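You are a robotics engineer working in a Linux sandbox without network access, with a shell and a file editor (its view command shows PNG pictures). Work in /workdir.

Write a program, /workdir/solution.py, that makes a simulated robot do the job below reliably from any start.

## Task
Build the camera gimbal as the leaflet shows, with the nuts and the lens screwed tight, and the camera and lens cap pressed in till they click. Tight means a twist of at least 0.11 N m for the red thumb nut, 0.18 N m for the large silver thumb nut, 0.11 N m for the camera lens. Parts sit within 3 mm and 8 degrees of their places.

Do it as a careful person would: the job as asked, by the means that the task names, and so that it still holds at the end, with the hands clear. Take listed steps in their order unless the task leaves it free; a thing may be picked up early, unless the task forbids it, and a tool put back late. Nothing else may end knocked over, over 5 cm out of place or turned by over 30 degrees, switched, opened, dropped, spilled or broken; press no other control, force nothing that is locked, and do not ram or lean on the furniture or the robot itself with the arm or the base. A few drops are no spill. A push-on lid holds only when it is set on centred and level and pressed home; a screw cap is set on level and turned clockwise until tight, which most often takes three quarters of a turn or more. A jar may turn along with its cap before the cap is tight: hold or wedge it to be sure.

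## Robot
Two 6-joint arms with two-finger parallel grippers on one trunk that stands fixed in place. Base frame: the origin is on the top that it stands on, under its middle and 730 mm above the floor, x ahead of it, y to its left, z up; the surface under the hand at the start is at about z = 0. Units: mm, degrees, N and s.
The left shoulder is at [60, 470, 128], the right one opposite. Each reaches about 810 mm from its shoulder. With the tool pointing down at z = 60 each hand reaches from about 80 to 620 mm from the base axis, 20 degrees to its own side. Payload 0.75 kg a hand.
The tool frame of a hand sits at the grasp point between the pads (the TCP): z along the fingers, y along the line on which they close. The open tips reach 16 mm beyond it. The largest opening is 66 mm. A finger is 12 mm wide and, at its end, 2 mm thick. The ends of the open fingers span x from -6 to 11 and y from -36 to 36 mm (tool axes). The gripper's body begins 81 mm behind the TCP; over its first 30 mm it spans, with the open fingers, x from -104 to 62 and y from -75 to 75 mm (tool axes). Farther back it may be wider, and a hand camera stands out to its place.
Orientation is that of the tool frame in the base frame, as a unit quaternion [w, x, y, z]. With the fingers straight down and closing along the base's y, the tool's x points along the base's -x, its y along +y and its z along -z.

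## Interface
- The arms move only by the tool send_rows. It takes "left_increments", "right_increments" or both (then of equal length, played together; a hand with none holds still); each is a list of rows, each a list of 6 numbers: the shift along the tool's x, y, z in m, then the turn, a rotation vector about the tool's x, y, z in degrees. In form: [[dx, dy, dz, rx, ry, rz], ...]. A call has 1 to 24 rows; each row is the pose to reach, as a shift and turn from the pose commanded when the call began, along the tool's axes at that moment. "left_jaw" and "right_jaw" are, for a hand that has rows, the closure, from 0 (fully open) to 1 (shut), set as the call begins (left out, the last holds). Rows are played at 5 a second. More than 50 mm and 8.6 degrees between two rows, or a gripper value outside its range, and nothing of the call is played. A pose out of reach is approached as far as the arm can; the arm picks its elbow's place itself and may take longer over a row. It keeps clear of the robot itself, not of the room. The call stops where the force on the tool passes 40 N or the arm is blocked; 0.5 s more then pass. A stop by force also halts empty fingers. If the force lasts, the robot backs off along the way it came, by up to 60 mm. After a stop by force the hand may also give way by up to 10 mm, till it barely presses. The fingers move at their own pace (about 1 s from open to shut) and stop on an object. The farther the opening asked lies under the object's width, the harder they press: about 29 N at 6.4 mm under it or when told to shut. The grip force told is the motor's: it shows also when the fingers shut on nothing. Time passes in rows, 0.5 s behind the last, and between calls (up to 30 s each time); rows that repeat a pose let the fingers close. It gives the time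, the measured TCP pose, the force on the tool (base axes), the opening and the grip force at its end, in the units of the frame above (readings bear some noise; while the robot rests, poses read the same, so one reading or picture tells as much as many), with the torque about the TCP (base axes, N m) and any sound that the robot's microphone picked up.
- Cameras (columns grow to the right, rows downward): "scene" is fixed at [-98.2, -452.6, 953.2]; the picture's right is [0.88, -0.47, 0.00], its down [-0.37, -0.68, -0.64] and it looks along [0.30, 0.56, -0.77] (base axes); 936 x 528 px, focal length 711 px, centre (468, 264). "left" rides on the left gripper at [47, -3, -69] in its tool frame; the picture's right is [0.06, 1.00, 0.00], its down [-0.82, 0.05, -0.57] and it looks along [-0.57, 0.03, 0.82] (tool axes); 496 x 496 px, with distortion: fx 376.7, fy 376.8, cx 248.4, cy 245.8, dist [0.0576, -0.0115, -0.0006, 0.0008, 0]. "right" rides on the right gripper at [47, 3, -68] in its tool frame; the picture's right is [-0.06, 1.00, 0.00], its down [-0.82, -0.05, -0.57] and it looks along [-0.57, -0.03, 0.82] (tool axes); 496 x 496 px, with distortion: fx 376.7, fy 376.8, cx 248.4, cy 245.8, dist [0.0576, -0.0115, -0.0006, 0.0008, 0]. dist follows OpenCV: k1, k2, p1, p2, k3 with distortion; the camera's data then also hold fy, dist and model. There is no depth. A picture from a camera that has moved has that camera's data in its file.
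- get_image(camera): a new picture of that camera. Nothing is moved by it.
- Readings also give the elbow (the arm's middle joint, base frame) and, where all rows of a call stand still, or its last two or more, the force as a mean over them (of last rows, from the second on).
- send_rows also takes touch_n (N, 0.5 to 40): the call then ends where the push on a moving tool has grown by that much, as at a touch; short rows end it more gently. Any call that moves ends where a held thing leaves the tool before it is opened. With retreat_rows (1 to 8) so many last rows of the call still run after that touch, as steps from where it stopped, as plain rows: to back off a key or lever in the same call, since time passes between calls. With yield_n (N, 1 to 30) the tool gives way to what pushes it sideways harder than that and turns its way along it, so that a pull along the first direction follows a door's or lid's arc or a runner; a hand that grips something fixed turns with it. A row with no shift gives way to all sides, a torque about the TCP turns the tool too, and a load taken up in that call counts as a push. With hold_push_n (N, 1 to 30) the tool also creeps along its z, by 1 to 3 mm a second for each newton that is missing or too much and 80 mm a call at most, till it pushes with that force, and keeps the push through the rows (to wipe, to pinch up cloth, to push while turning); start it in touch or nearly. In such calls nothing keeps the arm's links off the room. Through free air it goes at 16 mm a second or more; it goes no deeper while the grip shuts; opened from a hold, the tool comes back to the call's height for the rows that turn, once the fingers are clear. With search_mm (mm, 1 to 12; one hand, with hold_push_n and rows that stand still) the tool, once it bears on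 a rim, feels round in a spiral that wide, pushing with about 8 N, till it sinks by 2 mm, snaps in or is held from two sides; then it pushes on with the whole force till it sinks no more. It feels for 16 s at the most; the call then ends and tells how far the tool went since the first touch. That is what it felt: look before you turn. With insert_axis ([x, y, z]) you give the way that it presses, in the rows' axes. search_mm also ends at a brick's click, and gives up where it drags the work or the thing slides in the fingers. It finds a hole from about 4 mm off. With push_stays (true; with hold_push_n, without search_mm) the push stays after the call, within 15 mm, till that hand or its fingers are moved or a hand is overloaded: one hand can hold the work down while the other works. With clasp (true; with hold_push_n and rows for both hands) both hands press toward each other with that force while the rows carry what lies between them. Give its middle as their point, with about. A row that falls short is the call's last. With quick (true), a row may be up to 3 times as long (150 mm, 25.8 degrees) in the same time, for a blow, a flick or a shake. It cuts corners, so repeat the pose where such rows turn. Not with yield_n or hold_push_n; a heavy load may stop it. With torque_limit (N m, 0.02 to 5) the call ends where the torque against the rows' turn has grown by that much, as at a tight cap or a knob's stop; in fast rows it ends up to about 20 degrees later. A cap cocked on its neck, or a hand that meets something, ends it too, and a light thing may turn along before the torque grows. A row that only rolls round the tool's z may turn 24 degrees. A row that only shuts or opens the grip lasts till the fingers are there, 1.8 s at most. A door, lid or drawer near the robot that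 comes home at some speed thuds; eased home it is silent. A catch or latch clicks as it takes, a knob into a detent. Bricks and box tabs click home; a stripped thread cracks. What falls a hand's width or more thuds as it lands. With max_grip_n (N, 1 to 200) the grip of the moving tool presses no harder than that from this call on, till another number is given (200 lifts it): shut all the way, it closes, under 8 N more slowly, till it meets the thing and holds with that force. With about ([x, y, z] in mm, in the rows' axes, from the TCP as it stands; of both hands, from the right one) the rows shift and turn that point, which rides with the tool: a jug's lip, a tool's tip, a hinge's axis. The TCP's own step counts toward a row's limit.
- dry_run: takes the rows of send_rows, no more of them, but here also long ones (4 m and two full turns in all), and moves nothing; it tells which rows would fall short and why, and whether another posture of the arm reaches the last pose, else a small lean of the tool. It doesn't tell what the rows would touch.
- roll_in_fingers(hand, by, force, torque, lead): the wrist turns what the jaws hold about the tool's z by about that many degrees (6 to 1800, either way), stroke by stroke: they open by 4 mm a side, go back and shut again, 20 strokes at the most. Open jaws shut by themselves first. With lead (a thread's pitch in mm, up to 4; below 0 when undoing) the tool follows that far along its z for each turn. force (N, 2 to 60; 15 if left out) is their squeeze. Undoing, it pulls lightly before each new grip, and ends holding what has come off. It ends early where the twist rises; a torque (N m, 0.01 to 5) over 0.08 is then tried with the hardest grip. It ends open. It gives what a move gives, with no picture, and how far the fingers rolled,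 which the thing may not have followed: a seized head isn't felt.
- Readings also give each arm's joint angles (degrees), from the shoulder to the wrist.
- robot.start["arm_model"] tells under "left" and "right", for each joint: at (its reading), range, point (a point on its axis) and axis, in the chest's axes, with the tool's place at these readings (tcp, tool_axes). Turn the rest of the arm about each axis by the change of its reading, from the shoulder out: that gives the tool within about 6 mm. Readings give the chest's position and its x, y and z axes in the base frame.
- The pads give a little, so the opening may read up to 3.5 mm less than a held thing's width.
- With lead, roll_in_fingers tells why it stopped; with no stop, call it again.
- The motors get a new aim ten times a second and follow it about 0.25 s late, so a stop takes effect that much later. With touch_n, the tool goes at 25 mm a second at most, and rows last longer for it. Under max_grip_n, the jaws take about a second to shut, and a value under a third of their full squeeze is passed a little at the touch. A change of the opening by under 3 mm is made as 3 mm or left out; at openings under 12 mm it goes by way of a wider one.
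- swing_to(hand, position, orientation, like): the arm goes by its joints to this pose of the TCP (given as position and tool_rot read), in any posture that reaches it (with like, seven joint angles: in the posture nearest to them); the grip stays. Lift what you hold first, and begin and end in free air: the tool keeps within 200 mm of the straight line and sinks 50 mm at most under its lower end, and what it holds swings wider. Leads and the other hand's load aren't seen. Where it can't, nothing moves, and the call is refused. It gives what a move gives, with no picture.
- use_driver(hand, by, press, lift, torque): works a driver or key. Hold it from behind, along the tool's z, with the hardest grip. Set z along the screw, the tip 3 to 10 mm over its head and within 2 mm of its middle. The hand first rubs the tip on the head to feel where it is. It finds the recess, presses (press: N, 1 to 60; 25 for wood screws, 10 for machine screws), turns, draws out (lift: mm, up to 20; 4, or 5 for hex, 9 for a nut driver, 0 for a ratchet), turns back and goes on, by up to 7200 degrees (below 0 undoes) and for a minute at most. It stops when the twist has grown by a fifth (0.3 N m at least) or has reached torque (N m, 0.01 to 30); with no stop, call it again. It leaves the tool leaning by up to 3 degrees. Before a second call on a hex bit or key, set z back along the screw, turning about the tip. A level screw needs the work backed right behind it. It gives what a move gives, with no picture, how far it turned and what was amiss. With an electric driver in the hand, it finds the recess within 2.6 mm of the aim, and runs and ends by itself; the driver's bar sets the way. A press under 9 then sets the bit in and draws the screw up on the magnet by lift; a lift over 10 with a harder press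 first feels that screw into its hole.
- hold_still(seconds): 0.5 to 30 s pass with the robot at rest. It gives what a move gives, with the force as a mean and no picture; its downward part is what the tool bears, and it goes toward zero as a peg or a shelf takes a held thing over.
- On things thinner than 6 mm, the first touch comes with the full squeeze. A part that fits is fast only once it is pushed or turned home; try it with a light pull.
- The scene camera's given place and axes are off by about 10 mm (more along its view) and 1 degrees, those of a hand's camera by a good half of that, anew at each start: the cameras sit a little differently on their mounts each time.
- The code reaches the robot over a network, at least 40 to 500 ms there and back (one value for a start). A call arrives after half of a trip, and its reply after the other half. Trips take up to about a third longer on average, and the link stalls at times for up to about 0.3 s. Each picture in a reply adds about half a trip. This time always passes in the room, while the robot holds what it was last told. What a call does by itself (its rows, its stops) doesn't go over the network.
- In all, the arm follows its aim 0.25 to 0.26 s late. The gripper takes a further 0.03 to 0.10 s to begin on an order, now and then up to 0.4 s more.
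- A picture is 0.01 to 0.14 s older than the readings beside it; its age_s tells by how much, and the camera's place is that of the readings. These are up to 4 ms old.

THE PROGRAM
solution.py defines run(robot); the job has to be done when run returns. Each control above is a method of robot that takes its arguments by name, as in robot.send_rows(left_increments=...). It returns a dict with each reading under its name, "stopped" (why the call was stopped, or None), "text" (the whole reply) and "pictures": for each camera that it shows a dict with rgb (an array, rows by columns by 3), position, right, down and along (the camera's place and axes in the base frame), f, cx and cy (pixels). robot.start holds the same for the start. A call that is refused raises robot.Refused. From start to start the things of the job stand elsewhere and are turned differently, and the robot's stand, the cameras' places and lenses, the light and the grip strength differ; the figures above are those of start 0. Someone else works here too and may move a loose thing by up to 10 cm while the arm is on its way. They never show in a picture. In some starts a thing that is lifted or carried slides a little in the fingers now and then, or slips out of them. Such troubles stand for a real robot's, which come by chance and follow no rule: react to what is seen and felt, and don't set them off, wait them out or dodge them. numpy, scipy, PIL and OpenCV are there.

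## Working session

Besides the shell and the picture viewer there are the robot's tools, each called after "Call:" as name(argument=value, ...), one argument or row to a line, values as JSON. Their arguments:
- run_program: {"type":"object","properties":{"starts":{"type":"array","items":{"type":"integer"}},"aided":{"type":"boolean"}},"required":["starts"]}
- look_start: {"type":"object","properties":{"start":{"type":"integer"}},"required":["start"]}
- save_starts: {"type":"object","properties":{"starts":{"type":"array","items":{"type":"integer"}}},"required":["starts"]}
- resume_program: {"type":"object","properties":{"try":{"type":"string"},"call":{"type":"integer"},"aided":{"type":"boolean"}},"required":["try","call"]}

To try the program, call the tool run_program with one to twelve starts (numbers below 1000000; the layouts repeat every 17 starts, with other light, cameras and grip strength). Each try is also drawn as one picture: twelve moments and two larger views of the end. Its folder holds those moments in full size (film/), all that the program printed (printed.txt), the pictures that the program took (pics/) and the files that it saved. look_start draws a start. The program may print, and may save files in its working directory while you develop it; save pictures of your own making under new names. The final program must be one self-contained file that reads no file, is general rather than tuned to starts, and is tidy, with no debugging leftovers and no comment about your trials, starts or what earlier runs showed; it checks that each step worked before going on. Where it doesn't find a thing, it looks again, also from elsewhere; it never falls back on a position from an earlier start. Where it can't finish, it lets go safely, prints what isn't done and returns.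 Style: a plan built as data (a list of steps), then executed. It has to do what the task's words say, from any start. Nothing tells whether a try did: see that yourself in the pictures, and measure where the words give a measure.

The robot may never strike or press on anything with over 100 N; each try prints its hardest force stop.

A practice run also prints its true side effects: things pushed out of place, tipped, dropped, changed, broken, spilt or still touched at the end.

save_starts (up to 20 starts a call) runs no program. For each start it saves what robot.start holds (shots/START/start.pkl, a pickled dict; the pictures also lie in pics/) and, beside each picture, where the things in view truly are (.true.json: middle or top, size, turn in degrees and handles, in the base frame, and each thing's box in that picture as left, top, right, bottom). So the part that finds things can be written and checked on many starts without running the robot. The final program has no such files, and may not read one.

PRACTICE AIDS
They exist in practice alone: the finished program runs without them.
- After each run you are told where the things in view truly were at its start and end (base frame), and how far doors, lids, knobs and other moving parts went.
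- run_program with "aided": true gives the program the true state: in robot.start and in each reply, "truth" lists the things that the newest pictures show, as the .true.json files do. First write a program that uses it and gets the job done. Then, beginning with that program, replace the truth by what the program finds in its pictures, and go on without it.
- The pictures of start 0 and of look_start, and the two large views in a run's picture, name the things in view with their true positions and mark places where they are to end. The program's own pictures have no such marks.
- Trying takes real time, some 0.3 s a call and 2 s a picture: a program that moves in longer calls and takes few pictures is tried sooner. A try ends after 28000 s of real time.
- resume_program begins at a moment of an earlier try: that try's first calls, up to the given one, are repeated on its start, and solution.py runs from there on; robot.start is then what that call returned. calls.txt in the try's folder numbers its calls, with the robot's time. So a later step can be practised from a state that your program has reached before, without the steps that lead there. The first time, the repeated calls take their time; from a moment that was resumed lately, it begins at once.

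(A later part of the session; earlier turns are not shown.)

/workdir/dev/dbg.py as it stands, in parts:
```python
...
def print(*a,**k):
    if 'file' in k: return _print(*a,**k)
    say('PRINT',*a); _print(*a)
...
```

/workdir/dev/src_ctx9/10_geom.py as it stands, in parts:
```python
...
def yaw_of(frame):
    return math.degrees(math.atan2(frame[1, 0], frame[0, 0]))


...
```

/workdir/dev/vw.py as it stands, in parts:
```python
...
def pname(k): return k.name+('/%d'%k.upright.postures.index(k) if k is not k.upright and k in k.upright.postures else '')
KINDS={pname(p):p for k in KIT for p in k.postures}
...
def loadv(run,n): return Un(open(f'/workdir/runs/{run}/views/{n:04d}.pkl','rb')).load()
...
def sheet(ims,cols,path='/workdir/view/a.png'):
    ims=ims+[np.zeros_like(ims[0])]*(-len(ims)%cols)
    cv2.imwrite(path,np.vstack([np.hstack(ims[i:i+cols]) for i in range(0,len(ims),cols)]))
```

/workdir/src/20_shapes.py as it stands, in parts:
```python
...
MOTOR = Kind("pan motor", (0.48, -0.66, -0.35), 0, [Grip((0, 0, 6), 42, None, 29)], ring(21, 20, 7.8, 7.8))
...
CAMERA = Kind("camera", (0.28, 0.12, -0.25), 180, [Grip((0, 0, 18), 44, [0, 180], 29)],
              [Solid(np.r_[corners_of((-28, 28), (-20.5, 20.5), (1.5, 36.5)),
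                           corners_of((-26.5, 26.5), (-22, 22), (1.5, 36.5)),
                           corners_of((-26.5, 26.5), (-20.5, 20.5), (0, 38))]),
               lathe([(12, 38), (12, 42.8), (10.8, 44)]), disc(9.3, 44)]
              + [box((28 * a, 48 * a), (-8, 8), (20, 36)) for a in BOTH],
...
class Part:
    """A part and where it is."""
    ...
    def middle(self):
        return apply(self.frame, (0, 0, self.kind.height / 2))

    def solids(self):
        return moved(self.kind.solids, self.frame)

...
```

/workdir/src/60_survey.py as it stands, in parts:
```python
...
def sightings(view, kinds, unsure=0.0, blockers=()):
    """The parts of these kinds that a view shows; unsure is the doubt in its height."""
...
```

```bash
cd /workdir && cat src/70_handling.py
```

```text
# ---------------------------------------------------------------- picking up and putting down

Grasp = namedtuple("Grasp", "grip yaw lean")
LEANS = (0, 15, -15, 30, -25, 42)
BEST_REACH = 340
LIFT = 30


def grasp_pose(frame, grasp):
    """The tool pose of a grasp on a part at frame. A round part lies near the wrist's roll axis."""
    rotation = tool_rotation(grasp.yaw, grasp.lean)
    tips = TIPS * [0.25 if grasp.grip.yaws is None else 1, 1, 1]
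    shift = rot_z(grasp.yaw) @ [grasp.lean / 20, 0, abs(grasp.lean) / 12]
    return frame @ pose(grasp.grip.tips - rotation @ tips + shift, rotation)


def jaw_room(grip):
    return min(FULL_OPENING, grip.width + 18)


def approach_height(kind, grip):
    return max(kind.height - grip.tips[2] + 22, 40)


def backed(tool, distance):
    return tool @ pose((0, 0, -distance))


def awkwardness(arm, tool, rise, opening, obstacles):
    """How ill a pose suits, with the way to it along the fingers: inf where it can't be used."""
    tools = tool, backed(tool, rise)
    if not all(arm.allows(arm.joints_to(each)) for each in tools):
        return math.inf
    gap = min(clearance(each, fingers(opening) + HOUSING, obstacles) for each in tools)
    effort = abs(arm.joints_to(tool)[5]) / 30 + arm.bearing(tool[:3, 3])[0] / 50
    return effort - min(gap, 12) if gap > 3 else math.inf


def grasp_options(arm, frame, grips, lean):
    heading = arm.bearing(frame[:3, 3])[1] - yaw_of(frame)
    return [Grasp(grip, yaw, lean) for grip in grips for yaw in grip.yaws or heading + np.arange(-150, 151, 15)]


def grasp_cost(arm, part, grasp, obstacles):
    return awkwardness(arm, grasp_pose(part.frame, grasp), approach_height(part.kind, grasp.grip), jaw_room(grasp.grip), obstacles)


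def grasps(bench, arm, part, grips, lean):
    """The best few grasps that the arm has a way to."""
    obstacles = bench.obstacles(part)
    for grasp in bench.ranked(grasp_options(arm, part.frame, grips, lean), lambda each: grasp_cost(arm, part, each, obstacles))[:5]:
        tool = grasp_pose(part.frame, grasp)
        make_way_for(bench, arm)
        if route(bench, arm, backed(tool, approach_height(part.kind, grasp.grip)), [tool]):
            yield grasp


def can_be_righted(bench, part, obstacles):
    return part.kind is part.kind.upright or any(
        grasp_cost(arm, part, grasp, obstacles) < math.inf for arm in bench.arms
        for grasp in grasp_options(arm, part.frame, part.kind.grips, -TURNING_LEAN))


def spot(bench, view, part, doubt=8, swing=8, about=(0, 0)):
    """Updates where a standing part is from a close view, or takes it off the bench if it isn't there.

    It may have shifted by doubt, and turned by swing about a point of its own.
    """
    pitch, turned = np.linalg.norm(part.middle - view.eye) / 125, part.kind.period > 0
    blockers, found = bench.neighbours(part) + view.load, Fit(part.frame, 0.0, 0)
    for wider, coarser in ((1, 1), (2.5, 1.5)):
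        if found.quality < GOOD_FIT:
            shifts, turns = (doubt * wider, pitch * coarser), (max(swing, 6 * wider), 1.5 * coarser)
            other = fit(view, part.kind.solids, part.frame, freedom(part.kind, doubt, swing),
                        grid(shifts, shifts, 0, 0, 0, turns if turned else 0), blockers, part.frame @ pose((*about, 0)))
            found = other if other.samples > 20 and other.quality > found.quality + 0.05 else found
    least = FAIR_FIT if part.kind.radius > 15 else 0.45 * part.kind.clarity
    shown, free = Part(part.kind, found.frame), view.free(blockers)
    if found.quality < least or is_gone(view, shown, free) or strangeness(view, shown, free) > OTHER_COLOUR:
        bench.lose(part)
        raise Setback(f"the {part.kind.name} is not where it was")
    part.frame = found.frame if part.kind.askew else standing(found.frame, part.frame[2, 3])
    if part.kind.twin and part.kind.upright in bench.last_seen:
        check_way_up(view, part, blockers)


def check_way_up(view, part, blockers):
    """Swaps the ends of a part that may have fallen, if a close view has more evidence for that."""
    rated = []
    for kind, frame in ((part.kind, part.frame), (part.kind.twin, part.frame @ pose(rotation=rot_z(180)))):
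        found = fit(view, kind.solids, frame, freedom(kind, 2, 2), blockers=blockers)
        strange = strangeness(view, Part(kind, found.frame), view.free(blockers))
        rated.append(max(found.quality - FAIR_FIT, 0) * found.samples / (1 + strange**2 / 2))
    if rated[1] > 1.1 * rated[0]:
        part.kind, part.frame = kind, standing(found.frame, part.frame[2, 3])
        raise Setback(f"the {kind.name} lies the other way round")


def check_hold(view, arm):
    """Updates how the part sits in the fingers."""
    part, turned = arm.held, arm.held.kind.period > 0
    pivot = view.tool @ pose(TIPS)
    found = fit(view, part.kind.solids, view.tool @ arm.hold, (1, 0.4, 0.02, 0.05, 0.05, turned), pivot=pivot)
    if found.quality < FAIR_FIT:
        raise Setback(f"the {part.kind.name} has shifted in the fingers")
    arm.hold, part.frame = inverse(view.tool) @ found.frame, found.frame


def grips_well(arm, grip):
    return grip.width - min(4.5, 0.6 * grip.width) < arm.opening < grip.width + 2.5


def squeeze(arm, grip):
    arm.set_jaws(0, grip.force)
    return grips_well(arm, grip)


def pick_up(bench, arm, part, grasp):
    rise, expected = approach_height(part.kind, grasp.grip), part.middle
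    travel(bench, arm, backed(grasp_pose(part.frame, grasp), rise), opening=jaw_room(grasp.grip))
    spot(bench, arm.look(), part)
    if distances(part.middle, expected) > 8:
        raise Setback(f"the {part.kind.name} has been moved")
    tool = grasp_pose(part.frame, grasp)
    blocked = arm.slide(backed(tool, 1), pace=7, touch_n=GENTLE)
    if not blocked:
        arm.settle(tool, within=0.8)
    if blocked or not squeeze(arm, grasp.grip):
        bench.lose(part)
        raise Setback(f"the fingers missed the {part.kind.name}")
    hold = inverse(arm.tool) @ part.frame
    arm.held, arm.hold = part, pose((0, -apply(hold, grasp.grip.tips)[1], 0)) @ hold
    arm.grip, arm.source, arm.clicked = grasp.grip, part.frame, False
    if arm.slide(raised(arm.tool, LIFT)) or not grips_well(arm, grasp.grip):
        raise Setback(f"the {part.kind.name} could not be lifted")


def let_go(arm, rise):
    """Opens the fingers and draws the hand back."""
    part, arm.held = arm.held, None
    part.frame = arm.tool @ arm.hold
    arm.set_jaws(min(FULL_OPENING, max(arm.opening, arm.grip.width) + 11))
    arm.slide(backed(arm.tool, rise), pace=9)


def put_down(bench, arm, frames):
    """Puts the held part down at the first of the frames that the arm has a way to."""
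    part = arm.held
    tool = next((tool for tool in (frame @ inverse(arm.hold) for frame in frames)
                 if route(bench, arm, raised(tool, LIFT), [tool])), None)
    if tool is None:
        raise Setback(f"no place to put the {part.kind.name} down")
    travel(bench, arm, raised(tool, LIFT))
    arm.slide(raised(tool, 3), pace=7, touch_n=GENTLE)
    arm.feel_down(3)
    let_go(arm, approach_height(part.kind, arm.grip))
    part.frame = standing(part.frame)
    spot(bench, arm.look(), part)


def unhandiness(bench, points):
    """How far points lie outside the zone in which the builder works best."""
    offsets = points - bench.builder.shoulder
    inward = np.degrees(np.arctan2(-bench.builder.sign * offsets[..., 1], offsets[..., 0]))
    return np.maximum(abs(distances(offsets, 0) - BEST_REACH) - 60, 0) + 6 * np.maximum(abs(inward - 38) - 28, 0)


def free_places(bench, arm, costs):
    """A few frames at which an arm can put down what it holds, cheapest first; costs is a map of the cells."""
    part, rise = arm.held, approach_height(arm.held.kind, arm.grip)
    room, obstacles = bench.room(part), bench.obstacles(part)
    wrist = apply(inverse(arm.hold), (0, 0, -HAND))
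    reach = distances(CELLS, arm.shoulder)
    costs = (costs + 2 * np.maximum(reach - 540, 0) - np.minimum(room - part.kind.radius, 45)
             + bench.dice.normal(0, 4 * bench.setbacks, room.shape))
    usable = (room > 0.5 * part.kind.radius + 18) & (reach < 580 + np.hypot(*wrist[:2])) & (costs < math.inf)
    usable[1::2] = usable[:, 1::2] = False

    def best_frames(point):
        frames = [frame for frame in (pose(point, rot_z(yaw)) for yaw in range(0, 360, 20))
                  if room[cell_of(apply(frame, part.kind.cloud))].min() > 18]
        frames = bench.ranked(frames, lambda frame: awkwardness(
            arm, frame @ inverse(arm.hold), rise, arm.grip.width + 12, obstacles))
        return itertools.islice((frame for frame in frames if can_be_righted(bench, Part(part.kind, frame), obstacles)), 1)

    points = CELLS[usable][np.argsort(costs[usable])]
    frames = itertools.chain.from_iterable(map(best_frames, [*points[:80], *points[80:1200:7]]))
    return (frame for frame in itertools.islice(frames, 6) if any(ways(bench, arm, raised(frame @ inverse(arm.hold), LIFT))))


def relay(bench, part, costs):
    """Moves a part to a cheaper place on the table, with the arm that has to lean its hand least."""
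    posture = part.kind.upright if part.kind.askew else part.kind
    for grips, lean, arm in itertools.product((part.kind.grips, part.kind.spare), LEANS, bench.arms):
        for grasp in grasps(bench, arm, part, grips, lean):
            if carry(bench, arm, part, grasp, costs, posture, np.eye(4)):
                return
    raise Setback(f"neither hand can move the {part.kind.name}")


def carry(bench, arm, part, grasp, costs, posture, tumble):
    """Takes a part and puts it down in a posture, if there is a place for it; tells whether there was."""
    tool, before = grasp_pose(part.frame, grasp), part.kind
    loaded = arm.imagine(raised(tool, LIFT), part, inverse(tool) @ part.frame @ tumble, grasp.grip)
    part.kind = posture
    place = next(free_places(bench, loaded, costs), None)
    part.kind = before
    if place is None:
        return False
    known = list(bench.parts)
    next(look_round(bench, [arm], place[:3, 3]), None)
    if bench.parts != known:
        raise Setback("parts have been moved")
    pick_up(bench, arm, part, grasp)
    part.kind, arm.hold = posture, arm.hold @ tumble
    put_down(bench, arm, itertools.chain([place], free_places(bench, arm, costs)))
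    return True


def turn_over(bench, part):
    """Gives a toppled part a quarter turn toward upright or, with no room for that, moves it into the open."""
    roomy = -bench.room(part)
    for arm in bench.arms:
        for grasp in grasps(bench, arm, part, part.kind.grips, -TURNING_LEAN):
            tumble = pose(rotation=rot_z(grasp.yaw)) @ part.kind.tumble
            if carry(bench, arm, part, grasp, unhandiness(bench, CELLS) / 3 + roomy, part.kind.righted, tumble):
                return
    relay(bench, part, np.where(distances(CELLS, part.middle) > 30, unhandiness(bench, CELLS) / 3 + roomy, math.inf))


def locate(bench, kind):
    """The handiest part of a kind; before all, one that has fallen onto the gimbal."""
    if not any(part.kind.upright is kind for part in bench.parts) and not search(bench, kind):
        raise Setback(f"the {kind.name} is nowhere to be seen")
    return min((part for part in bench.parts if part.kind.upright is kind),
               key=lambda part: (part.frame[2, 3] < 3, unhandiness(bench, part.middle) + bench.dice.normal(0, 20 * bench.setbacks)))


def fetch(bench, kind):
    """Takes a part into the builder's upright hand, by way of handier places where need be."""
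    part, costs = locate(bench, kind), unhandiness(bench, CELLS)
    for _ in range(8):
        if part.kind is not kind:
            turn_over(bench, part)
            continue
        for grasp in grasps(bench, bench.builder, part, kind.grips, 0):
            return pick_up(bench, bench.builder, part, grasp)
        elsewhere = (distances(CELLS, part.middle) > 30) & (costs <= max(costs[cell_of(part.middle)] - 30, 0))
        relay(bench, part, np.where(elsewhere, costs, math.inf))
    raise Setback(f"the {kind.name} can't be brought within reach")


def choose_site(bench, base):
    """The place at which to build: handy, clear of tall things, and with few parts to be moved away."""
    tall = np.zeros_like(bench.open_mat)
    fixed = bench.obstacles(*bench.parts)
    tall[cell_of(fixed[(fixed[:, 2] > 100) & (fixed[:, 2] < 150)])] = True
    reach, headroom = distances(CELLS, bench.builder.shoulder), CELL * distance_transform_edt(~tall)
    costs = (abs(reach - BEST_REACH) / 2 + unhandiness(bench, CELLS)
             + 3 * sum(np.maximum(short, 0) for short in (315 - reach, 215 - headroom, 250 - CELLS[..., 0]))
             + sum((20 + part.kind.radius / 2) * in_the_way(part, CELLS) for part in bench.parts if part is not base))
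    costs[bench.room(*bench.parts) < 110] = math.inf
    return CELLS[np.unravel_index(costs.argmin(), costs.shape)]


def in_the_way(part, site):
    """Whether a part lies on a site, or so far back that a leaning hand needs the site to get at it."""
    behind = max(0, 180 - part.middle[0])
    return distances(site, part.middle + [behind, 0, 0]) < 108 + part.kind.radius + 0.8 * behind


def set_up_site(bench):
    """Puts the mounting plate where the builder can work all round it."""
    base, handy = locate(bench, BASE), unhandiness(bench, CELLS)
    if base.kind is not BASE:
        turn_over(bench, base)
    site = choose_site(bench, base)
    offsets = distances(CELLS, site)
    for part in [part for part in bench.parts if part is not base and in_the_way(part, site)]:
        relay(bench, part, np.where(offsets > 135 + part.kind.radius, handy, math.inf))
    for _ in range(4):
        if distances(base.middle, site) < 22:
            return
        relay(bench, base, np.where(offsets < distances(base.middle, site) - 10, 3 * offsets, math.inf))
    raise Setback("the mounting plate can't be brought to a free place")
```

```bash
cd /workdir && cat src/80_mounting.py src/90_plan.py; cat dev/dbg.py dev/t42.py dev/vw.py
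```

```text
# ---------------------------------------------------------------- mounting

# Where a part goes on the mounting plate: its axis, the heights of its foot at which it can catch,
# and the one at which it comes to rest. The hand aims by the edges inside mark, which it sees from
# peek (ahead, aside and above); with no peek the part hides them, and the hand looks beforehand.
Fitting = namedtuple("Fitting", "name kind at entries rest mark peek")
AIMS = [(0, 0), (0, 0), (0.9, 0), (-0.9, 0), (0, 0.9), (0, -0.9)]


def column(at, radius, foot):
    return lathe([(radius, foot), (radius, 200)], at, 16)


def find_axis(bench, view, at, mark, swing=6):
    """The frame on the table under a place of the gimbal, as the edges inside mark show it."""
    gimbal, wide = bench.gimbal, np.ptp(mark.corners[:, 0]) > 60
    spot(bench, view, gimbal, 6, swing, at)
    found = fit(view, gimbal.kind.solids, gimbal.frame, (1, 1, 0, 0, 0, 2 * wide), blockers=view.load,
                pivot=gimbal.frame @ pose((*at, 0)), focus=mark)
    return standing((found.frame if found.quality > FAIR_FIT else gimbal.frame) @ pose((*at, 0)))


def hand_over(bench, at, height, roll=0):
    """The pose of the builder's upright hand with its fingertips over a place of the gimbal."""
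    point = apply(bench.gimbal.frame, (*at, height + TIPS[2]))
    return pose(point, tool_rotation(bench.builder.bearing(point)[1] + roll))


def inspect(bench, at, height, mark):
    """Looks down at a place of the gimbal with the empty hand."""
    locate(bench, bench.gimbal.kind)
    make_way_for(bench, bench.builder)
    travel(bench, bench.builder, hand_over(bench, at, height), opening=FULL_OPENING)
    return find_axis(bench, bench.builder.look(), at, mark)


def surroundings(bench, fitting, level):
    """What stands round a part on the gimbal, above a level."""
    obstacles, axis = bench.obstacles(bench.builder.held), apply(bench.gimbal.frame, (*fitting.at, 0))
    return obstacles[(distances(obstacles, axis) > fitting.kind.grips[0].width / 2 + 2) & (obstacles[:, 2] > level + 1)]


def best_turn(bench, fitting):
    """The turn about its axis with which the held part is set on most easily."""
    arm, grip = bench.builder, fitting.kind.grips[0]
    seat, obstacles = bench.gimbal.frame @ pose((*fitting.at, fitting.rest)), surroundings(bench, fitting, fitting.rest)
    turns = bench.ranked([pose(rotation=rot_z(yaw)) for yaw in range(0, 360, fitting.kind.period or 10)],
                         lambda each: awkwardness(arm, seat @ each @ inverse(arm.hold), 50, grip.width + 12, obstacles))
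    if not turns:
        raise Setback(f"no room for the hand to fit the {fitting.name}")
    return turns[0]


def foot_height(arm):
    return (arm.tool @ arm.hold)[2, 3]


def feel_in(arm, tool, entry, rest):
    """Lowers the held part past a rim on its way to rest; tool is the pose with its foot on that rim."""
    joints = arm.joints_to(tool)
    hover = arm.tool_at(joints - arm.shoulder_step(joints, 2))
    arm.slide(raised(hover, 1), pace=6)
    arm.settle(hover, arm.hold[:3, 3])
    arm.dip(foot_height(arm) - entry + 2)
    for attempt in range(3):
        if attempt:
            arm.wiggle()
        arm.dip(2.2)
        if foot_height(arm) < max(entry - 3, rest + 1.2):
            return True
        if attempt and foot_height(arm) > entry - 0.3:
            break
    return False


def confirm(bench, fitting, swing=6):
    """Checks, from more sides where need be, that a fitted part is at its place."""
    arm, fitted = bench.builder, bench.stack[fitting.name]
    others = BASE.solids + [solid for part in bench.stack.values() if part is not fitted for solid in part.solids()]
    for side in (None, 0, 70, -70):
        if side is not None:
            travel(bench, arm, hand_over(bench, fitting.at, bench.gimbal.kind.height + 30, side), opening=FULL_OPENING)
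        view = arm.look()
        spot(bench, view, bench.gimbal, 6, swing, fitting.at)
        place = bench.gimbal.frame @ fitted.frame
        found = fit(view, fitted.kind.solids, place, (0.5, 0.5, 0.5, 0, 0, 0), blockers=moved(others, bench.gimbal.frame))
        if (found.quality > FAIR_FIT and np.linalg.norm((found.frame - place)[:3, 3]) < 2.5
                and strangeness(view, Part(fitted.kind, place), view.free()) < OTHER_COLOUR):
            return
    bench.enter(fitting.name, None)
    bench.parts.append(Part(fitted.kind, place))
    bench.lose(bench.parts[-1])
    raise Setback(f"the {fitting.name} is not at its place")


def lower_onto(bench, fitting, axis):
    """Slides the held part down onto its place; axis is that place if it can't be seen past the part."""
    arm, top, turned = bench.builder, fitting.entries[0], best_turn(bench, fitting)
    ahead, aside, above = fitting.peek or (0, 0, 25)
    for aim in AIMS if fitting.peek else AIMS[:2]:
        over = bench.gimbal.frame @ pose((*fitting.at, top + above)) @ turned @ inverse(arm.hold)
        travel(bench, arm, over @ pose((-ahead, aside, 0)))
        view = arm.look()
        check_hold(view, arm)
        if fitting.peek:
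            axis = find_axis(bench, view, fitting.at, fitting.mark)
        goal = axis @ turned @ inverse(arm.hold) @ pose((*aim, 0))
        if ahead or aside:
            arm.slide(raised(goal, top + 15))
        entered = all(feel_in(arm, raised(goal, entry), entry, fitting.rest) for entry in fitting.entries)
        if entered and foot_height(arm) > fitting.rest + 3:
            arm.slide(raised(goal, fitting.rest + 1), pace=6)
        down = entered and arm.feel_down(5) and abs(foot_height(arm) - fitting.rest) < 3.5
        if down or not grips_well(arm, arm.grip):  # what slips out here may well land in its place
            return Part(fitting.kind, pose((*fitting.at, fitting.rest)) @ turned)
        arm.slide(raised(goal, top + 10), pace=8)
    raise Setback(f"the {fitting.name} won't go on")


def set_on(bench, fitting):
    """Fetches a part, slides it onto its place and lets go."""
    arm = bench.builder
    locate(bench, bench.gimbal.kind)
    if fitting.name not in bench.stack:
        axis = None if fitting.peek else inspect(bench, fitting.at, fitting.entries[0] + 50, fitting.mark)
        fetch(bench, fitting.kind)
        bench.enter(fitting.name, lower_onto(bench, fitting, axis))
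        bench.parts.remove(arm.held)
        let_go(arm, 50)
    else:
        inspect(bench, fitting.at, bench.gimbal.kind.height + 30, fitting.mark)
    confirm(bench, fitting)


def free_sweep(bench, fitting, tool, opening):
    """The pose from which the last joint can turn farthest with the hand clear, and the angle at which it ends."""
    arm, body, obstacles = bench.builder, fingers(opening) + HOUSING, surroundings(bench, fitting, tool[2, 3] - TIPS[2] - 4)
    joints, rolls = arm.joints_to(tool), np.arange(-156, 157, 3)
    clear = [clearance(arm.tool_at(np.r_[joints[:5], roll]), body, obstacles) > 1.5 for roll in rolls]
    runs = [[roll for roll, _ in run] for fine, run in itertools.groupby(zip(rolls, clear), lambda pair: pair[1]) if fine]
    sweep = min(runs, key=lambda run: abs(np.mean(run)) - 10 * len(run), default=[])
    if len(sweep) < 10:
        raise Setback(f"no room to turn the {fitting.name}")
    return arm.tool_at(np.r_[joints[:5], sweep[0]]), sweep[-1]


def wrench(arm, last, torque):
    """Turns on in small steps against the twist; gives the twist that was kept up."""
    twists = [0.0, 0.0]
    while arm.aim[5] < last and len(twists) < 14 and min(twists[-2:]) < torque + 0.08:
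        arm.send([[0, 0, 0, 0, 0, 4]] * 2)
        twists.append(arm.twist)
    return max(min(twists[-2:]), np.mean(twists[-4:]))


def screw_tight(bench, fitting, seat, pitch, torque):
    """Runs a part down its thread stroke by stroke, bearing on it so that the gimbal stays, and tightens it."""
    arm, kind, grip = bench.builder, fitting.kind, fitting.kind.grips[0]
    opening, mark = grip.width + 7, column(fitting.at, kind.radius + 1, seat)
    height, snug = bench.stack[fitting.name].frame[2, 3], False

    def stroke_at(axis):
        tool = pose(axis[:3, 3] + [0, 0, max(height, seat) + grip.tips[2] + TIPS[2]], tool_rotation(0))
        return free_sweep(bench, fitting, tool, opening)

    start, last = stroke_at(inspect(bench, fitting.at, bench.gimbal.kind.height + 30, mark))
    travel(bench, arm, raised(start, kind.height + 15), opening=opening)
    arm.slide(start, pace=7)
    while height > seat - 3 * pitch:
        start, last = stroke_at(find_axis(bench, arm.look(), fitting.at, mark, 30 if snug else 8))
        arm.settle(start, TIPS * [0, 0, 1], within=0.6)
        if not squeeze(arm, grip):
            raise Setback(f"the fingers missed the {fitting.name}")
        arm.bear_down(12)
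        first, pace = arm.joints[5], 23 if height > seat + 1.5 * pitch else 14
        if snug:
            twist = wrench(arm, last, torque)
            tight, snug = twist > torque + 0.05, twist > 0.08
        else:
            tight, snug = False, bool(arm.spin(last, pace, torque_limit=0.1)["stopped"]) or arm.twist > 0.09
        height -= pitch * max(arm.joints[5] - first, 10) / 360
        arm.relax()
        if tight and height > (seat + fitting.rest) / 2:
            raise Setback(f"the {fitting.name} binds before it is down")
        bench.enter(fitting.name, Part(kind, pose((*fitting.at, seat if tight else max(height, seat)))))
        if tight:
            arm.set_jaws(opening + 2)
            arm.slide(raised(arm.tool, 50), pace=9)
            return confirm(bench, fitting, 30)
        arm.spin(first, wait=3, opening=opening)
    raise Setback(f"the {fitting.name} turns without getting tight")


def press_home(bench, fitting, seat, opening):
    """Presses a part down with the fingertips, harder and harder, till it clicks."""
    arm, kind = bench.builder, fitting.kind
    top = fitting.rest + kind.solids[0].corners[:, 2].max()
    axis = inspect(bench, fitting.at, top + 40, column(fitting.at, kind.radius + 1, fitting.rest))
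    tool = min((axis @ pose((0, 0, top), tool_rotation(yaw)) @ pose(-TIPS) for yaw in (90, 270)),
               key=lambda each: abs(arm.joints_to(each)[5]))
    travel(bench, arm, raised(tool, 25), opening=opening)
    arm.slide(raised(tool, 4), pace=6)
    arm.settle(raised(tool, 2), within=0.8)
    arm.feel_down(4)
    for force in (10, 15, 20, 24, 28, 31, 34):
        clicked = arm.clicked
        if arm.bear_down(force)["stopped"] or clicked:
            break
    arm.slide(raised(tool, 40), pace=7)
    if not arm.clicked:
        raise Setback(f"the {fitting.name} did not click")
    bench.enter(fitting.name, Part(kind, pose((*fitting.at, seat))))
    confirm(bench, fitting)


# ---------------------------------------------------------------- the plan

Step = namedtuple("Step", "text action arguments")
MIDDLE = (0, 0)
TRIES = 12


def slide_on(*fitting):
    return [Step(f"put on the {fitting[0]}", set_on, [Fitting(*fitting)])]


def screw_on(*fitting, seat, pitch, torque):
    return slide_on(*fitting) + [Step(f"tighten the {fitting[0]}", screw_tight, [Fitting(*fitting), seat, pitch, torque])]


def press_in(*fitting, seat, opening):
    return slide_on(*fitting) + [Step(f"press the {fitting[0]} home", press_home, [Fitting(*fitting), seat, opening])]


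def make_plan():
    corners = list(enumerate(STUDS, 1))
    plan = [Step("find the parts", survey, []), Step("set out the mounting plate", set_up_site, [])]
    for number, at in corners:
        plan += slide_on(f"blue damper {number}", BLUE, at, [47], 6, column(at, 2.8, 7), (0, 0, 33))
    plan += slide_on("floating plate", FLOAT, MIDDLE, [47], 22, column(MIDDLE, 64, 23), None)
    for number, at in corners:
        plan += slide_on(f"white damper {number}", WHITE, at, [47], 26, column(at, 2.8, 27), (0, 0, 33))
    for number, at in corners:
        plan += screw_on(f"red thumb nut {number}", RED, at, [47], 42.5, column(at, 10, 32), (0, 0, 38),
                         seat=38, pitch=0.8, torque=0.11)
    plan += slide_on("pan motor", MOTOR, MIDDLE, [51.5, 45.5], 26, column(MIDDLE, 8, 27), (20, 0, 45))
    plan += slide_on("yoke", YOKE, MIDDLE, [62, 51.5], 46, column(MIDDLE, 22, 27), (20, 0, 45))
    plan += screw_on("silver thumb nut", SILVER, MIDDLE, [62], 59.2, column(MIDDLE, 4.5, 53), (0, 0, 55),
                     seat=52, pitch=1.25, torque=0.18)
    plan += press_in("camera", CAMERA, MIDDLE, [92], 77, column(MIDDLE, 51, 53), (0, 55, 40), seat=76, opening=38)
    plan += screw_on("lens", LENS, MIDDLE, [120], 116.7, column(MIDDLE, 13, 113), (20, 0, 45), seat=114, pitch=0.8, torque=0.11)
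    plan += press_in("lens cap", CAP, MIDDLE, [144], 138.6, column(MIDDLE, 19, 115), (20, 0, 45), seat=137.5, opening=16)
    return plan


def free_hands(bench):
    """Brings both hands, empty, up and out of the way; what they still hold goes back near where it stood."""
    for arm in sorted(bench.arms, key=lambda arm: arm.tool[2, 3]):
        arm.relax()
        arm.adrift, part = True, arm.held
        if part and arm.opening < 0.4 * arm.grip.width:
            part.frame, arm.held = standing(arm.tool), None
        if not arm.held:
            arm.set_jaws(min(FULL_OPENING, arm.opening + 8))
        if arm.tool[2, 3] < 180:
            arm.slide(backed(arm.tool, 50), pace=8)
        if arm.held:
            places = free_places(bench, arm, distances(CELLS, arm.source[:3, 3]))
            put_down(bench, arm, itertools.chain(places, [arm.source] * (part.kind is part.kind.upright)))
        if part:
            bench.lose(part)


def attempt(bench, step, failures):
    """Does a step, afresh after each setback; tells whether it got done."""
    for bench.setbacks in range(TRIES):
        try:
            if bench.setbacks:
                free_hands(bench)
                round_up(bench)
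            step.action(bench, *step.arguments)
            return True
        except failures as failure:
            print(f"{step.text}: {failure}")
    return False


def withdraw(bench):
    free_hands(bench)
    for arm in bench.arms:
        park(bench, arm)


def run(robot):
    bench, plan, failures = Bench(robot), make_plan(), (Setback, robot.Refused)
    undone = list(itertools.dropwhile(lambda step: attempt(bench, step, failures), plan))
    attempt(bench, Step("take the hands away", withdraw, []), failures)
    print("Not done: " + "; ".join(step.text for step in undone) if undone else "The gimbal is built.")


# ======================= dev only
import pickle, os, time, json, sys, traceback
np.set_printoptions(suppress=True,precision=2,linewidth=220)
cv2.setNumThreads(1)
class Counter:
    def __init__(s,robot,n=0): s.r=robot; s.start=robot.start; s.Refused=robot.Refused; s.n=n; s.last=robot.start; s.truth=robot.start.get('truth')
    def __getattr__(s,name):
        f=getattr(s.r,name)
        def g(**kw):
            s.n+=1; out=f(**kw)
            if name=='dry_run':
                if 'fall short' in out['text']: say('  dry',out['text'][:200].replace('\n',' '))
                return out
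            if name!='get_image': s.last=out
            elif out.get('truth'): s.truth=out['truth']
            t=[l for l in out['text'].split('\n') if 'out of reach' in l or l and not l.startswith(('left','right','chest','clock','truth','stops so far'))] if name!='get_image' else []
            if t: say('  >',name,{k:v for k,v in kw.items() if 'incr' not in k and k not in('position','orientation','like')},[l[:230] for l in t])
            return out
        return g
DBG={'robot':None,'n':0}
def say(*a):
    with open('log.txt','a') as f: print(f"[{DBG['robot'].n} {DBG['robot'].last['clock']:.0f}s]",*a,file=f)
def state(arm,tag=''):
    r=DBG['robot'].last; say(tag,'tcp',arm.tool[:3,3],'tilt %.1f'%tilt_of(arm.tool),'q6 %.0f'%arm.joints[5],'w',arm.opening,'Fz',arm.push,'Mz',arm.twist,*(['part',(arm.tool@arm.hold)[:3,3]] if arm.held else []))
def true(name,near=None):
    T=[t for t in DBG['robot'].truth or [] if name in t['name']]
    if near is not None and T: T=[min(T,key=lambda t:np.linalg.norm(np.array(t['centre'])-near))]
    return [(t['centre'],t['yaw'],t['tilt'],t['foot_top_z']) for t in T]
_fit=fit
def fit(view,solids,frame,spread,steps=None,blockers=(),pivot=None,focus=None):
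    f=_fit(view,solids,frame,spread,steps,blockers,pivot,focus); who=sys._getframe(1).f_code.co_name; n=DBG['robot'].n
    if who in('sightings','<genexpr>'): return f
    c=np.zeros(3) if pivot is None or who=='check_hold' else apply(inverse(frame),pivot[:3,3])
    say('  fit',who,'q %.2f n %d'%(f.quality,f.samples),'at',apply(f.frame,c),'moved',apply(f.frame,c)-apply(frame,c),turn_vector(f.frame[:3,:3]@frame[:3,:3].T).round(1))
    if DBG.get('im',(0,))[0] is not view: DBG['im']=(view,cv2.resize((255*(view.rgb[:,:,::-1]/255.)**.7).astype(np.uint8),None,fx=2,fy=2,interpolation=cv2.INTER_CUBIC),[0])
    _,im,k=DBG['im']; P=view.outline(moved(solids,f.frame),view.fingers()+list(blockers))[0]
    if focus is not None: P=P[focus.moved(f.frame).distance(P)<0]
    for u in view.project(P): cv2.circle(im,tuple(np.round((u*2+.5)*8).astype(int)),10,[(0,255,255),(255,255,0),(255,0,255),(0,255,0)][k[0]%4],-1,cv2.LINE_AA,3)
    k[0]+=1; os.makedirs('fits',exist_ok=True); cv2.imwrite(f'fits/{n:04d}.jpg',im,[cv2.IMWRITE_JPEG_QUALITY,85])
    return f
def watch(owner,name,show):
    g=getattr(owner,name) if owner else globals()[name]
    def h(*a,**k):
        n=DBG['robot'].n; r=g(*a,**k); show(a,r,DBG['robot'].n-n); return r
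    setattr(owner,name,h) if owner else globals().__setitem__(name,h)
watch(Arm,'settle',lambda a,r,n:say('  settle',n,r))
watch(Arm,'dip',lambda a,r,n:state(a[0],'  dip %.1f went %.1f'%(a[1],r)))
watch(Arm,'wiggle',lambda a,r,n:state(a[0],'  wiggle'))
watch(Arm,'feel_down',lambda a,r,n:state(a[0],'  feel_down %s %d'%(r,n)))
watch(Arm,"spin",lambda a,r,n:len(a)>2 and state(a[0],"  spin"))
watch(None,'wrench',lambda a,r,n:state(a[0],'  wrench %.3f %s'%(r,[l[5][2] for l in LOG[-n+1:]])))
watch(None,'pick_up',lambda a,r,n:state(a[1],' picked %s by %s lean %d at %s'%(a[2].kind.name,a[1].side,a[3].lean,a[2].frame[:2,3].round())))
watch(None,'put_down',lambda a,r,n:say(' put down'))
watch(None,'choose_site',lambda a,r,n:say(' site',r,'base',a[1].middle))
watch(None,'search',lambda a,r,n:say(' search done',a[1].name,r,n))
watch(None,'calibrate',lambda a,r,n:say(' calib',*[x.errors for x in a[0]],*([np.array([apply(x.tool_at(q),TIPS)[2] for x,q in a[5]])] if len(a)>5 else [])))
watch(None,'survey',lambda a,r,n:say(' parts',[(p.kind.name,*p.frame[:2,3].round().astype(int).tolist()) for p in a[0].parts],'missing',[k.name for k in a[0].missing]))
KINDS={k.name:k for k in KIT}
class Pk(pickle.Pickler):
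    def persistent_id(s,o):
        if o is DBG['robot']: return 'robot'
        if o is BASE.grips: return 'grips'
        if isinstance(o,Kind) and KINDS.get(o.name) is o: return o.name
        if isinstance(o,type) and o.__name__ in globals() and o.__module__==__name__: return 'class '+o.__name__
class Un(pickle.Unpickler):
    def persistent_load(s,k): return DBG['robot'] if k=='robot' else BASE.grips if k=='grips' else globals()[k[6:]] if k.startswith('class ') else KINDS[k]
def save_state(bench,extra=None):
    os.makedirs('ck',exist_ok=True); n=DBG['robot'].n
    with open(f'ck/{n}.pkl','wb') as f: Pk(f).dump((n,bench,extra))
    say('CHECKPOINT',extra,'cpu %.0f'%time.process_time())
def load_state(path):
    DBG['robot'].n,bench,extra=Un(open(path,'rb')).load(); return bench,extra
LOG=[]
_send=Arm.send
def send(self,rows,opening=None,**o):
    r=_send(self,rows,opening,**o); s=self.side
    LOG.append((DBG['robot'].n,s,self.aim.copy(),self.joints.copy(),r.get(s+'_mean force',r[s+'_force']),r[s+'_moment'],self.way.copy(),self.opening,r['stopped']))
    return r
Arm.send=send
def dump(): pickle.dump(LOG,open('sends.pkl','wb'))
def begin(robot,ck=None):
    robot=DBG['robot']=Counter(robot)
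    if not ck: return Bench(robot),None
    run,n=ck.split('/'); import glob
    return load_state(glob.glob(f'/workdir/runs/{run}*/ck/{n}.pkl')[0])
_print=print
def print(*a,**k):
    if 'file' in k: return _print(*a,**k)
    say('PRINT',*a); _print(*a)
def play(bench,first=None,last=None,tries=4):
    global TRIES; TRIES=tries
    plan=make_plan(); names=[s.text for s in plan]; F=(Setback,DBG['robot'].Refused)
    try:
        for step in plan[names.index(first)+1 if first else 0:names.index(last)+1 if last else None]:
            say('STEP',step.text)
            if not attempt(bench,step,F): print('GAVE UP',step.text); break
            save_state(bench,step.text); dump()
        else:
            if not last: attempt(bench,Step('away',withdraw,[]),F); print('DONE')
    except Exception: print(traceback.format_exc()[-700:])
    dump()
_ls=load_state
def load_state(path):
    b,e=_ls(path)
    for a in b.arms: [a.__dict__.setdefault(k,v) for k,v in dict(adrift=True,clicked=False,source=None,posture=DBG['robot'].start[a.side+'_joint angles']).items()]
    return b,e
def restack(bench,done):
    plan=make_plan(); names=[s.text for s in plan]; bench.stack={}
    for s in plan[2:names.index(done)+1]:
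        f=s.arguments[0]; bench.enter(f.name,Part(f.kind,pose((*f.at,f.rest if len(s.arguments)==1 else s.arguments[1]))))
_begin=begin
def begin(robot,ck=None):
    b,d=_begin(robot,ck)
    if d and b.stack: restack(b,d)
    return b,d

NAMES={'mounting plate':'mounting plate','silver thumb nut':'silver','camera':'survey camera','lens':'camera lens'}
_check_hold=check_hold
def check_hold(view,arm):
    k=arm.held.kind; was=view.tool@arm.hold; pivot=view.tool@pose(TIPS)
    f=_fit(view,k.solids,was,(4,0.5,4,2,10,3*(k.period>0)),grid((6,1),0,(6,2),0,(18,6),0),pivot=pivot)
    say('  HOLD',k.name,'q %.2f'%f.quality,difference(pivot,f.frame@inverse(was)@pivot).round(1),'w',arm.opening,'est',apply(was,(0,0,k.height/2)).round(1),'true',true(NAMES.get(k.name,k.name),was[:3,3]))
    _check_hold(view,arm)
def tilt_of(frame): return math.degrees(math.acos(min(1.0, abs(frame[2, 2]))))
_ls2=load_state
def load_state(path):
    b,e=_ls2(path)
    for k,v in dict(strays=[],setbacks=0,dice=np.random.default_rng(1)).items(): b.__dict__.setdefault(k,v)
    for a in b.arms: a.__dict__.setdefault('grip',None)
    return b,e
def keep(view,tag):
    os.makedirs('views',exist_ok=True); v=copy.copy(view); v.forget(); v.__dict__.pop('bare',None); a=copy.copy(view.arm); a.held=a.grip=None; v.arm=a
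    with open(f"views/{DBG['robot'].n:04d}.pkl",'wb') as f: Pk(f).dump((v,DBG['robot'].truth,tag,[(p.kind.upright.name,pname(p.kind),p.frame) for p in DBG['bench'].parts] if 'bench' in DBG else []))
def pname(k): return k.name+('/%d'%k.upright.postures.index(k) if k is not k.upright and k in k.upright.postures else '')
_take=take_stock
def take_stock(bench,views,seen):
    n=len(bench.parts); _take(bench,views,seen)
    if len(views)==1:
        keep(views[0],'search')
        for p in bench.parts[n:]: say('  found',pname(p.kind),p.middle.round(),'yaw %.0f'%yaw_of(p.frame),'true',true(NAMES.get(p.kind.name,p.kind.name),p.middle))
POSTURES={pname(p):p for k in KIT for p in k.postures}
KINDS.update(POSTURES)
def _pid(s,o):
    if o is DBG['robot']: return 'robot'
    if o is BASE.grips: return 'grips'
    if isinstance(o,Kind) and KINDS.get(pname(o)) is o: return pname(o)
    if isinstance(o,type) and o.__name__ in globals() and o.__module__==__name__: return 'class '+o.__name__
Pk.persistent_id=_pid
START=int(os.getcwd().split('start')[-1]) if 'start' in os.getcwd() else -1
_off=off_colour
def off_colour(view,kind,mask):
    r=_off(view,kind,mask); who=sys._getframe(1).f_code.co_name
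    if who=='strangeness': who=sys._getframe(2).f_code.co_name
    if who!='sightings' and (r>0.75 or who=='check_way_up'): say('  colour',who,pname(kind),'%.2f'%r,view.tints[mask&~view.bare].mean(0))
    return r
_cwu=check_way_up
def check_way_up(view,part,blockers):
    keep(view,'way up %s %s'%(pname(part.kind),part.frame[:2,3])); say('  way up?',pname(part.kind),true(NAMES.get(part.kind.name,part.kind.name),part.middle)); _cwu(view,part,blockers)
import sys,time; sys.path.insert(0,'dev')
from vw import *
for run,kind,nm in (('047_start30',BASE,'gimbal m'),('047_start31',FLOAT,'floating')):
    ns=sorted(int(os.path.basename(f)[:4]) for f in glob.glob(f'runs/{run}/views/*.pkl'))
    for n in ns[:22]+[k for k in ns if k in (345,432,503,594,616)]:
        v,t,tag,parts=loadv(run,n)
        P=[Part(KINDS[p[1]],p[2]) for p in parts if p[0]!=kind.name]
        t0=time.time(); S=sightings(v,kind.postures,blockers=[s for p in P for s in p.solids()])
        T=[(x['centre'],x['yaw'],x['tilt']) for x in t or [] if nm in x['name']]
        print(n,'%.1fs'%(time.time()-t0),[(s.kind.askew,'%.2f'%s.quality,Part(s.kind,s.frame).middle.round(),round(yaw_of(s.frame)),round(math.degrees(math.acos(min(1,s.frame[2,2]))),1)) for s in S],T if S else '')
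# loads kept views: from vw import *; v,truth,tag,parts=loadv('043_start13',463)
import glob,os,sys,pickle
exec(''.join(open(f).read() for f in sorted(glob.glob('/workdir/src/*.py'))))
np.set_printoptions(suppress=True,precision=2,linewidth=220); cv2.setNumThreads(1)
def pname(k): return k.name+('/%d'%k.upright.postures.index(k) if k is not k.upright and k in k.upright.postures else '')
KINDS={pname(p):p for k in KIT for p in k.postures}
class R: Refused=ZeroDivisionError
class Un(pickle.Unpickler):
    def persistent_load(s,k): return R if k=='robot' else BASE.grips if k=='grips' else globals()[k[6:]] if k.startswith('class ') else KINDS[k]
    def find_class(s,m,n): return globals()[n] if n in('Bench','Arm','Part','Kind','Solid','Grip','View') else super().find_class(m,n)
def loadv(run,n): return Un(open(f'/workdir/runs/{run}/views/{n:04d}.pkl','rb')).load()
def crop(v,p,r=40,size=240,label=''):
    u=v.project(np.array(p,float)); s=r*v.focal[0]/np.linalg.norm(np.array(p)-v.eye)
    M=np.array([[size/2/s,0,size/2-u[0]*size/2/s],[0,size/2/s,size/2-u[1]*size/2/s]])
    im=cv2.warpAffine((255*(v.rgb[:,:,::-1]/255.)**.7).astype(np.uint8),M,(size,size),flags=cv2.INTER_CUBIC)
    cv2.putText(im,label,(3,14),0,.45,(255,255,255),1); return im
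def sheet(ims,cols,path='/workdir/view/a.png'):
    ims=ims+[np.zeros_like(ims[0])]*(-len(ims)%cols)
    cv2.imwrite(path,np.vstack([np.hstack(ims[i:i+cols]) for i in range(0,len(ims),cols)]))
```

```bash
cd /workdir && ls runs | tail -20; ls runs/051_start51/views | tr '\n' ' '; grep -n "found\|PRINT" runs/051_start51/log.txt | cut -c1-230 | head -40; cat dev/e27.py
```

```text
047_start30
047_start31
048_start30
048_start31
048_start34
048_start41
048_start43
048_start45
048_start46
048_start47
048_start48
048_start49
048_start50
049_start43
050_start43
051_start51
051_start52
051_start53
051_start54
051_start60
0153.pkl 0185.pkl 0190.pkl 0230.pkl 0240.pkl 0245.pkl 0249.pkl 0254.pkl 0275.pkl 0279.pkl 0297.pkl 0303.pkl 0311.pkl 0345.pkl 0355.pkl 0360.pkl 0364.pkl 0368.pkl 0372.pkl 0377.pkl 0382.pkl 0389.pkl 0438.pkl 18:[175 274s] PRINT test the camera is not where it was
19:[185 285s]   found camera/2 [314.  86.  22.] yaw -73 true []
31:[249 384s]   found pan motor/1 [492. 409.  12.] yaw 0 true [([487.0, 411.0, 18.0], -139.0, 26, [-4.0, 40.0])]
53:[283 436s] PRINT fetched pan motor
62:[303 458s]   found pan motor/3 [168. 103.  10.] yaw 0 true [([166.0, 104.0, 10.0], 158.0, 0, [0.0, 20.0])]
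74:[382 574s]   found yoke/1 [447. 392.  41.] yaw 40 true [([445.0, 393.0, 42.0], -140.0, 11, [0.0, 84.0])]
85:[416 635s] PRINT fetched yoke
89:[438 664s]   found yoke [107. 223.  33.] yaw 140 true [([106.0, 224.0, 33.0], -40.0, 0, [0.0, 66.0])]
def tr(kind,near): return true(NAMES.get(kind.name,kind.name),near)
def drop_on(bench,kind,off,tilt=np.eye(3),h=25):
    part=locate(bench,kind); arm=bench.builder
    fetch(bench,kind)
    for small in sorted([p for p in bench.parts if p.kind.radius<14],key=lambda p:unhandiness(bench,p.middle)-bench.room(part,p)[cell_of(p.middle)]):
        for f in bench.ranked([pose(small.frame[:3,3]+[0,0,h],rot_z(y))@pose(off,tilt) for y in range(0,360,20)],lambda f:awkwardness(arm,f@inverse(arm.hold),20,30,bench.obstacles(part))+(math.inf if bench.room(*[p for p in bench.parts if p.kind.radius<14 or p is part])[cell_of(apply(f,kind.cloud))].min()<10 else 0)):
            if route(bench,arm,f@inverse(arm.hold)):
                travel(bench,arm,f@inverse(arm.hold)); arm.set_jaws(min(66,arm.opening+14)); arm.slide(backed(arm.tool,60)); arm.set_jaws(0)
                keep(arm.look(),'dropped'); say(' DROPPED',kind.name,'on',small.kind.name,small.middle,tr(kind,f[:3,3]))
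                free_hands(bench); round_up(bench); return
def refetch(bench,kind):
    for bench.setbacks in range(4):
        try: fetch(bench,kind); print('fetched',kind.name); free_hands(bench); round_up(bench); return
        except Setback as e: print(e); free_hands(bench); round_up(bench)
    print('NOT fetched',kind.name)
TESTS={51:[(CAMERA,(18,5,0)),(MOTOR,(14,0,0)),(YOKE,(30,0,0))],
       52:[(CAP,(13,0,0)),(CAMERA,(0,-45,12),turn((55,0,0))),(LENS,(12,0,0))],
       53:[(CAMERA,(0,14,0)),(YOKE,(10,9,0)),(MOTOR,(10,0,0))],
       54:[(CAMERA,(0,45,12),turn((-55,0,0))),(CAMERA,(34,0,0)),(SILVER,(8,0,0))]}
def run(robot):
    bench,done=begin(robot,None); DBG['bench']=bench
    if START not in TESTS: return play(bench,None,None,8)
    play(bench,None,'find the parts')
    for test in TESTS[START]:
        try:
            bench.setbacks=0; drop_on(bench,*test); refetch(bench,test[0])
        except Setback as e: print('test',e); free_hands(bench); round_up(bench)
        except Exception: print(traceback.format_exc()[-700:])
    dump()
```

```bash
cd /workdir && cat > dev/t45.py <<'E'
import sys,time; sys.path.insert(0,'dev')
from vw import *
ims=[]
for run,n in (('051_start51',185),('051_start51',190),('051_start51',303)):
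    v,t,tag,parts=loadv(run,n)
    print(n,tag,[(x['name'],x['centre'],x['yaw'],x['tilt']) for x in t or [] if 'camera' in x['name'] or 'motor' in x['name']])
    for kind in (CAMERA,MOTOR):
        P=[Part(KINDS[p[1]],p[2]) for p in parts if p[0]!=kind.name]
        for k in kind.postures:
            S=sightings(v,[k],blockers=[s for p in P for s in p.solids()])
            if S: print('  ',pname(k),k.clarity,[('%.2f'%s.quality,Part(s.kind,s.frame).middle.round(),round(yaw_of(s.frame))) for s in S])
    ims.append((255*(v.rgb[:,:,::-1]/255.)**.7).astype(np.uint8))
sheet(ims,3)
E
python3 dev/t45.py; sed -n 1,30p runs/051_start51/log.txt | cut -c1-250
```

```text
185 search [('pan motor', [479.0, 11.0, 10.0], -144.0, 0)]
   camera 1.0 [('0.54', array([313.,  86.,  22.]), 20)]
   camera/1 1.25 [('0.44', array([314.,  85.,  20.]), 20)]
   camera/2 0.73 [('0.59', array([314.,  86.,  22.]), -73)]
190 search [('pan motor', [479.0, 11.0, 10.0], -144.0, 0)]
   camera 1.0 [('0.55', array([313.,  86.,  22.]), 20)]
   camera/1 1.25 [('0.44', array([314.,  85.,  20.]), 20)]
   camera/2 0.73 [('0.59', array([314.,  86.,  22.]), -73)]
303 search [('pan motor', [166.0, 104.0, 10.0], 158.0, 0)]
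   camera 1.0 [('0.54', array([313.,  86.,  22.]), 20)]
   camera/1 1.25 [('0.44', array([314.,  85.,  20.]), 20)]
   camera/2 0.73 [('0.58', array([315.,  86.,  22.]), -73)]
   pan motor 1.0 [('0.66', array([168., 103.,  10.]), 0)]
   pan motor/1 1.25 [('0.53', array([168., 101.,   6.]), 0)]
   pan motor/2 0.73 [('0.28', array([168., 104.,  21.]), 83)]
   pan motor/3 1.0 [('0.69', array([168., 103.,  10.]), 0)]
[0 0s] STEP find the parts
[114 153s]  calib [-0.4   0.42 -0.11  1.02 -0.1  -0.52  0.62 -1.58  0.28 -1.79  3.61  5.65  0.11  0.34  0.15  0.06 -0.33] [ 0.67  0.37 -0.3  -2.48 -0.01  0.63 -0.62  1.58 -0.81 -6.6   6.35  2.98 -0.02  0.43  0.2  -0.01 -0.15]
[122 195s]   feel_down True 4 tcp [236.57 350.61  16.16] tilt 0.8 q6 1 w 5.4 Fz 6.93 Mz 0.0
[130 206s]   feel_down True 3 tcp [382.91 367.62  16.11] tilt 0.8 q6 1 w 5.4 Fz 12.83 Mz 0.01
[137 218s]   feel_down True 2 tcp [323.76  50.83  16.28] tilt 0.3 q6 1 w 5.4 Fz 11.2 Mz 0.01
[145 229s]   feel_down True 3 tcp [231.19 141.84  16.1 ] tilt 0.8 q6 1 w 5.4 Fz 10.03 Mz 0.07
[146 231s]  calib [-0.38  0.41 -0.13  1.03 -0.08 -0.52  0.67 -1.73  0.22 -1.77  3.59  5.66  0.09  0.36  0.15  0.08 -0.3 ] [ 0.67  0.35 -0.33 -2.51  0.01  0.64 -0.67  1.73 -1.28 -6.61  6.32  2.97 -0.01  0.44  0.2  -0.04 -0.23] [ 0.04 -0.04  0.08 -0.04
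[146 231s]  parts [('blue damper', 352, -32), ('red thumb nut', 401, 27), ('blue damper', 224, -7), ('white damper', 376, 134), ('red thumb nut', 406, -35), ('blue damper', 300, 4), ('lens', 229, -117), ('blue damper', 432, 83), ('white damper', 358,
[146 231s] CHECKPOINT find the parts cpu 45
[156 243s]   fit spot q 0.75 n 249 at [462.69 -90.13  -0.  ] moved [-0.18  0.53 -0.  ] [ 0.  -0.   0.3]
[158 248s]   settle 1 [ 0.04 -0.49  0.14]
[160 251s]  picked camera by right lean 0 at [463. -90.] tcp [462.41 -88.41  57.14] tilt 0.5 q6 -43 w 43.5 Fz -4.4 Mz -0.02 part [461.92 -91.51  22.94]
[166 260s]   feel_down True 2 tcp [216.84  90.15  34.  ] tilt 0.8 q6 54 w 43.5 Fz 6.61 Mz 0.0 part [214.11  88.72  -0.2 ]
[169 263s]   fit spot q 0.67 n 249 at [214.62  89.09  -0.  ] moved [ 0.51  0.37 -0.  ] [-0. -0.  0.]
[169 263s]  put down
[175 274s]   fit spot q 0.03 n 268 at [225.21  86.79   0.  ] moved [10.59 -2.3   0.  ] [0.  0.  6.1]
[175 274s]   fit spot q 0.06 n 304 at [235.27  79.45   0.  ] moved [20.65 -9.63  0.  ] [-0.  -0.  -5.2]
[175 274s] PRINT test the camera is not where it was
[185 285s]   found camera/2 [314.  86.  22.] yaw -73 true []
[185 285s]  search done camera True 4
[193 301s]   fit spot q 0.85 n 140 at [479.41   9.88  -0.  ] moved [ 0.37 -0.07 -0.  ] [-0.  0. -0.]
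[203 318s]   settle 9 [ 0.03  0.09 -0.63]
[205 321s]  picked pan motor by left lean 15 at [479.  10.] tcp [475.76   9.44  48.95] tilt 14.5 q6 -49 w 41.6 Fz -2.7 Mz 0.01 part [478.75   9.24  27.46]
[212 334s]   feel_down True 3 tcp [214.72 117.37  21.78] tilt 14.3 q6 -4 w 41.6 Fz 9.64 Mz 0.03 part [216.01 114.73   0.29]
[215 338s]   fit spot q 0.85 n 139 at [216.29 114.75  -0.  ] moved [ 0.29  0.02 -0.  ] [ 0.  0. -0.]
[215 338s]  put down
[219 340s]   fit spot q 0.87 n 135 at [216.46 114.26  -0.  ] moved [ 0.17 -0.49 -0.  ] [0. 0. 0.]
[221 344s]   settle 1 [ 0.31 -0.43  0.26]
[223 347s]  picked pan motor by left lean 0 at [216. 114.] tcp [216.26 114.68  51.31] tilt 0.1 q6 1 w 41.6 Fz -4.1 Mz -0.02 part [215.81 115.62  28.93]
[230 357s]  DROPPED pan motor on red thumb nut [468.77 410.11   6.01] [([487.0, 411.0, 18.0], -139.0, 26, [-4.0, 40.0])]
```

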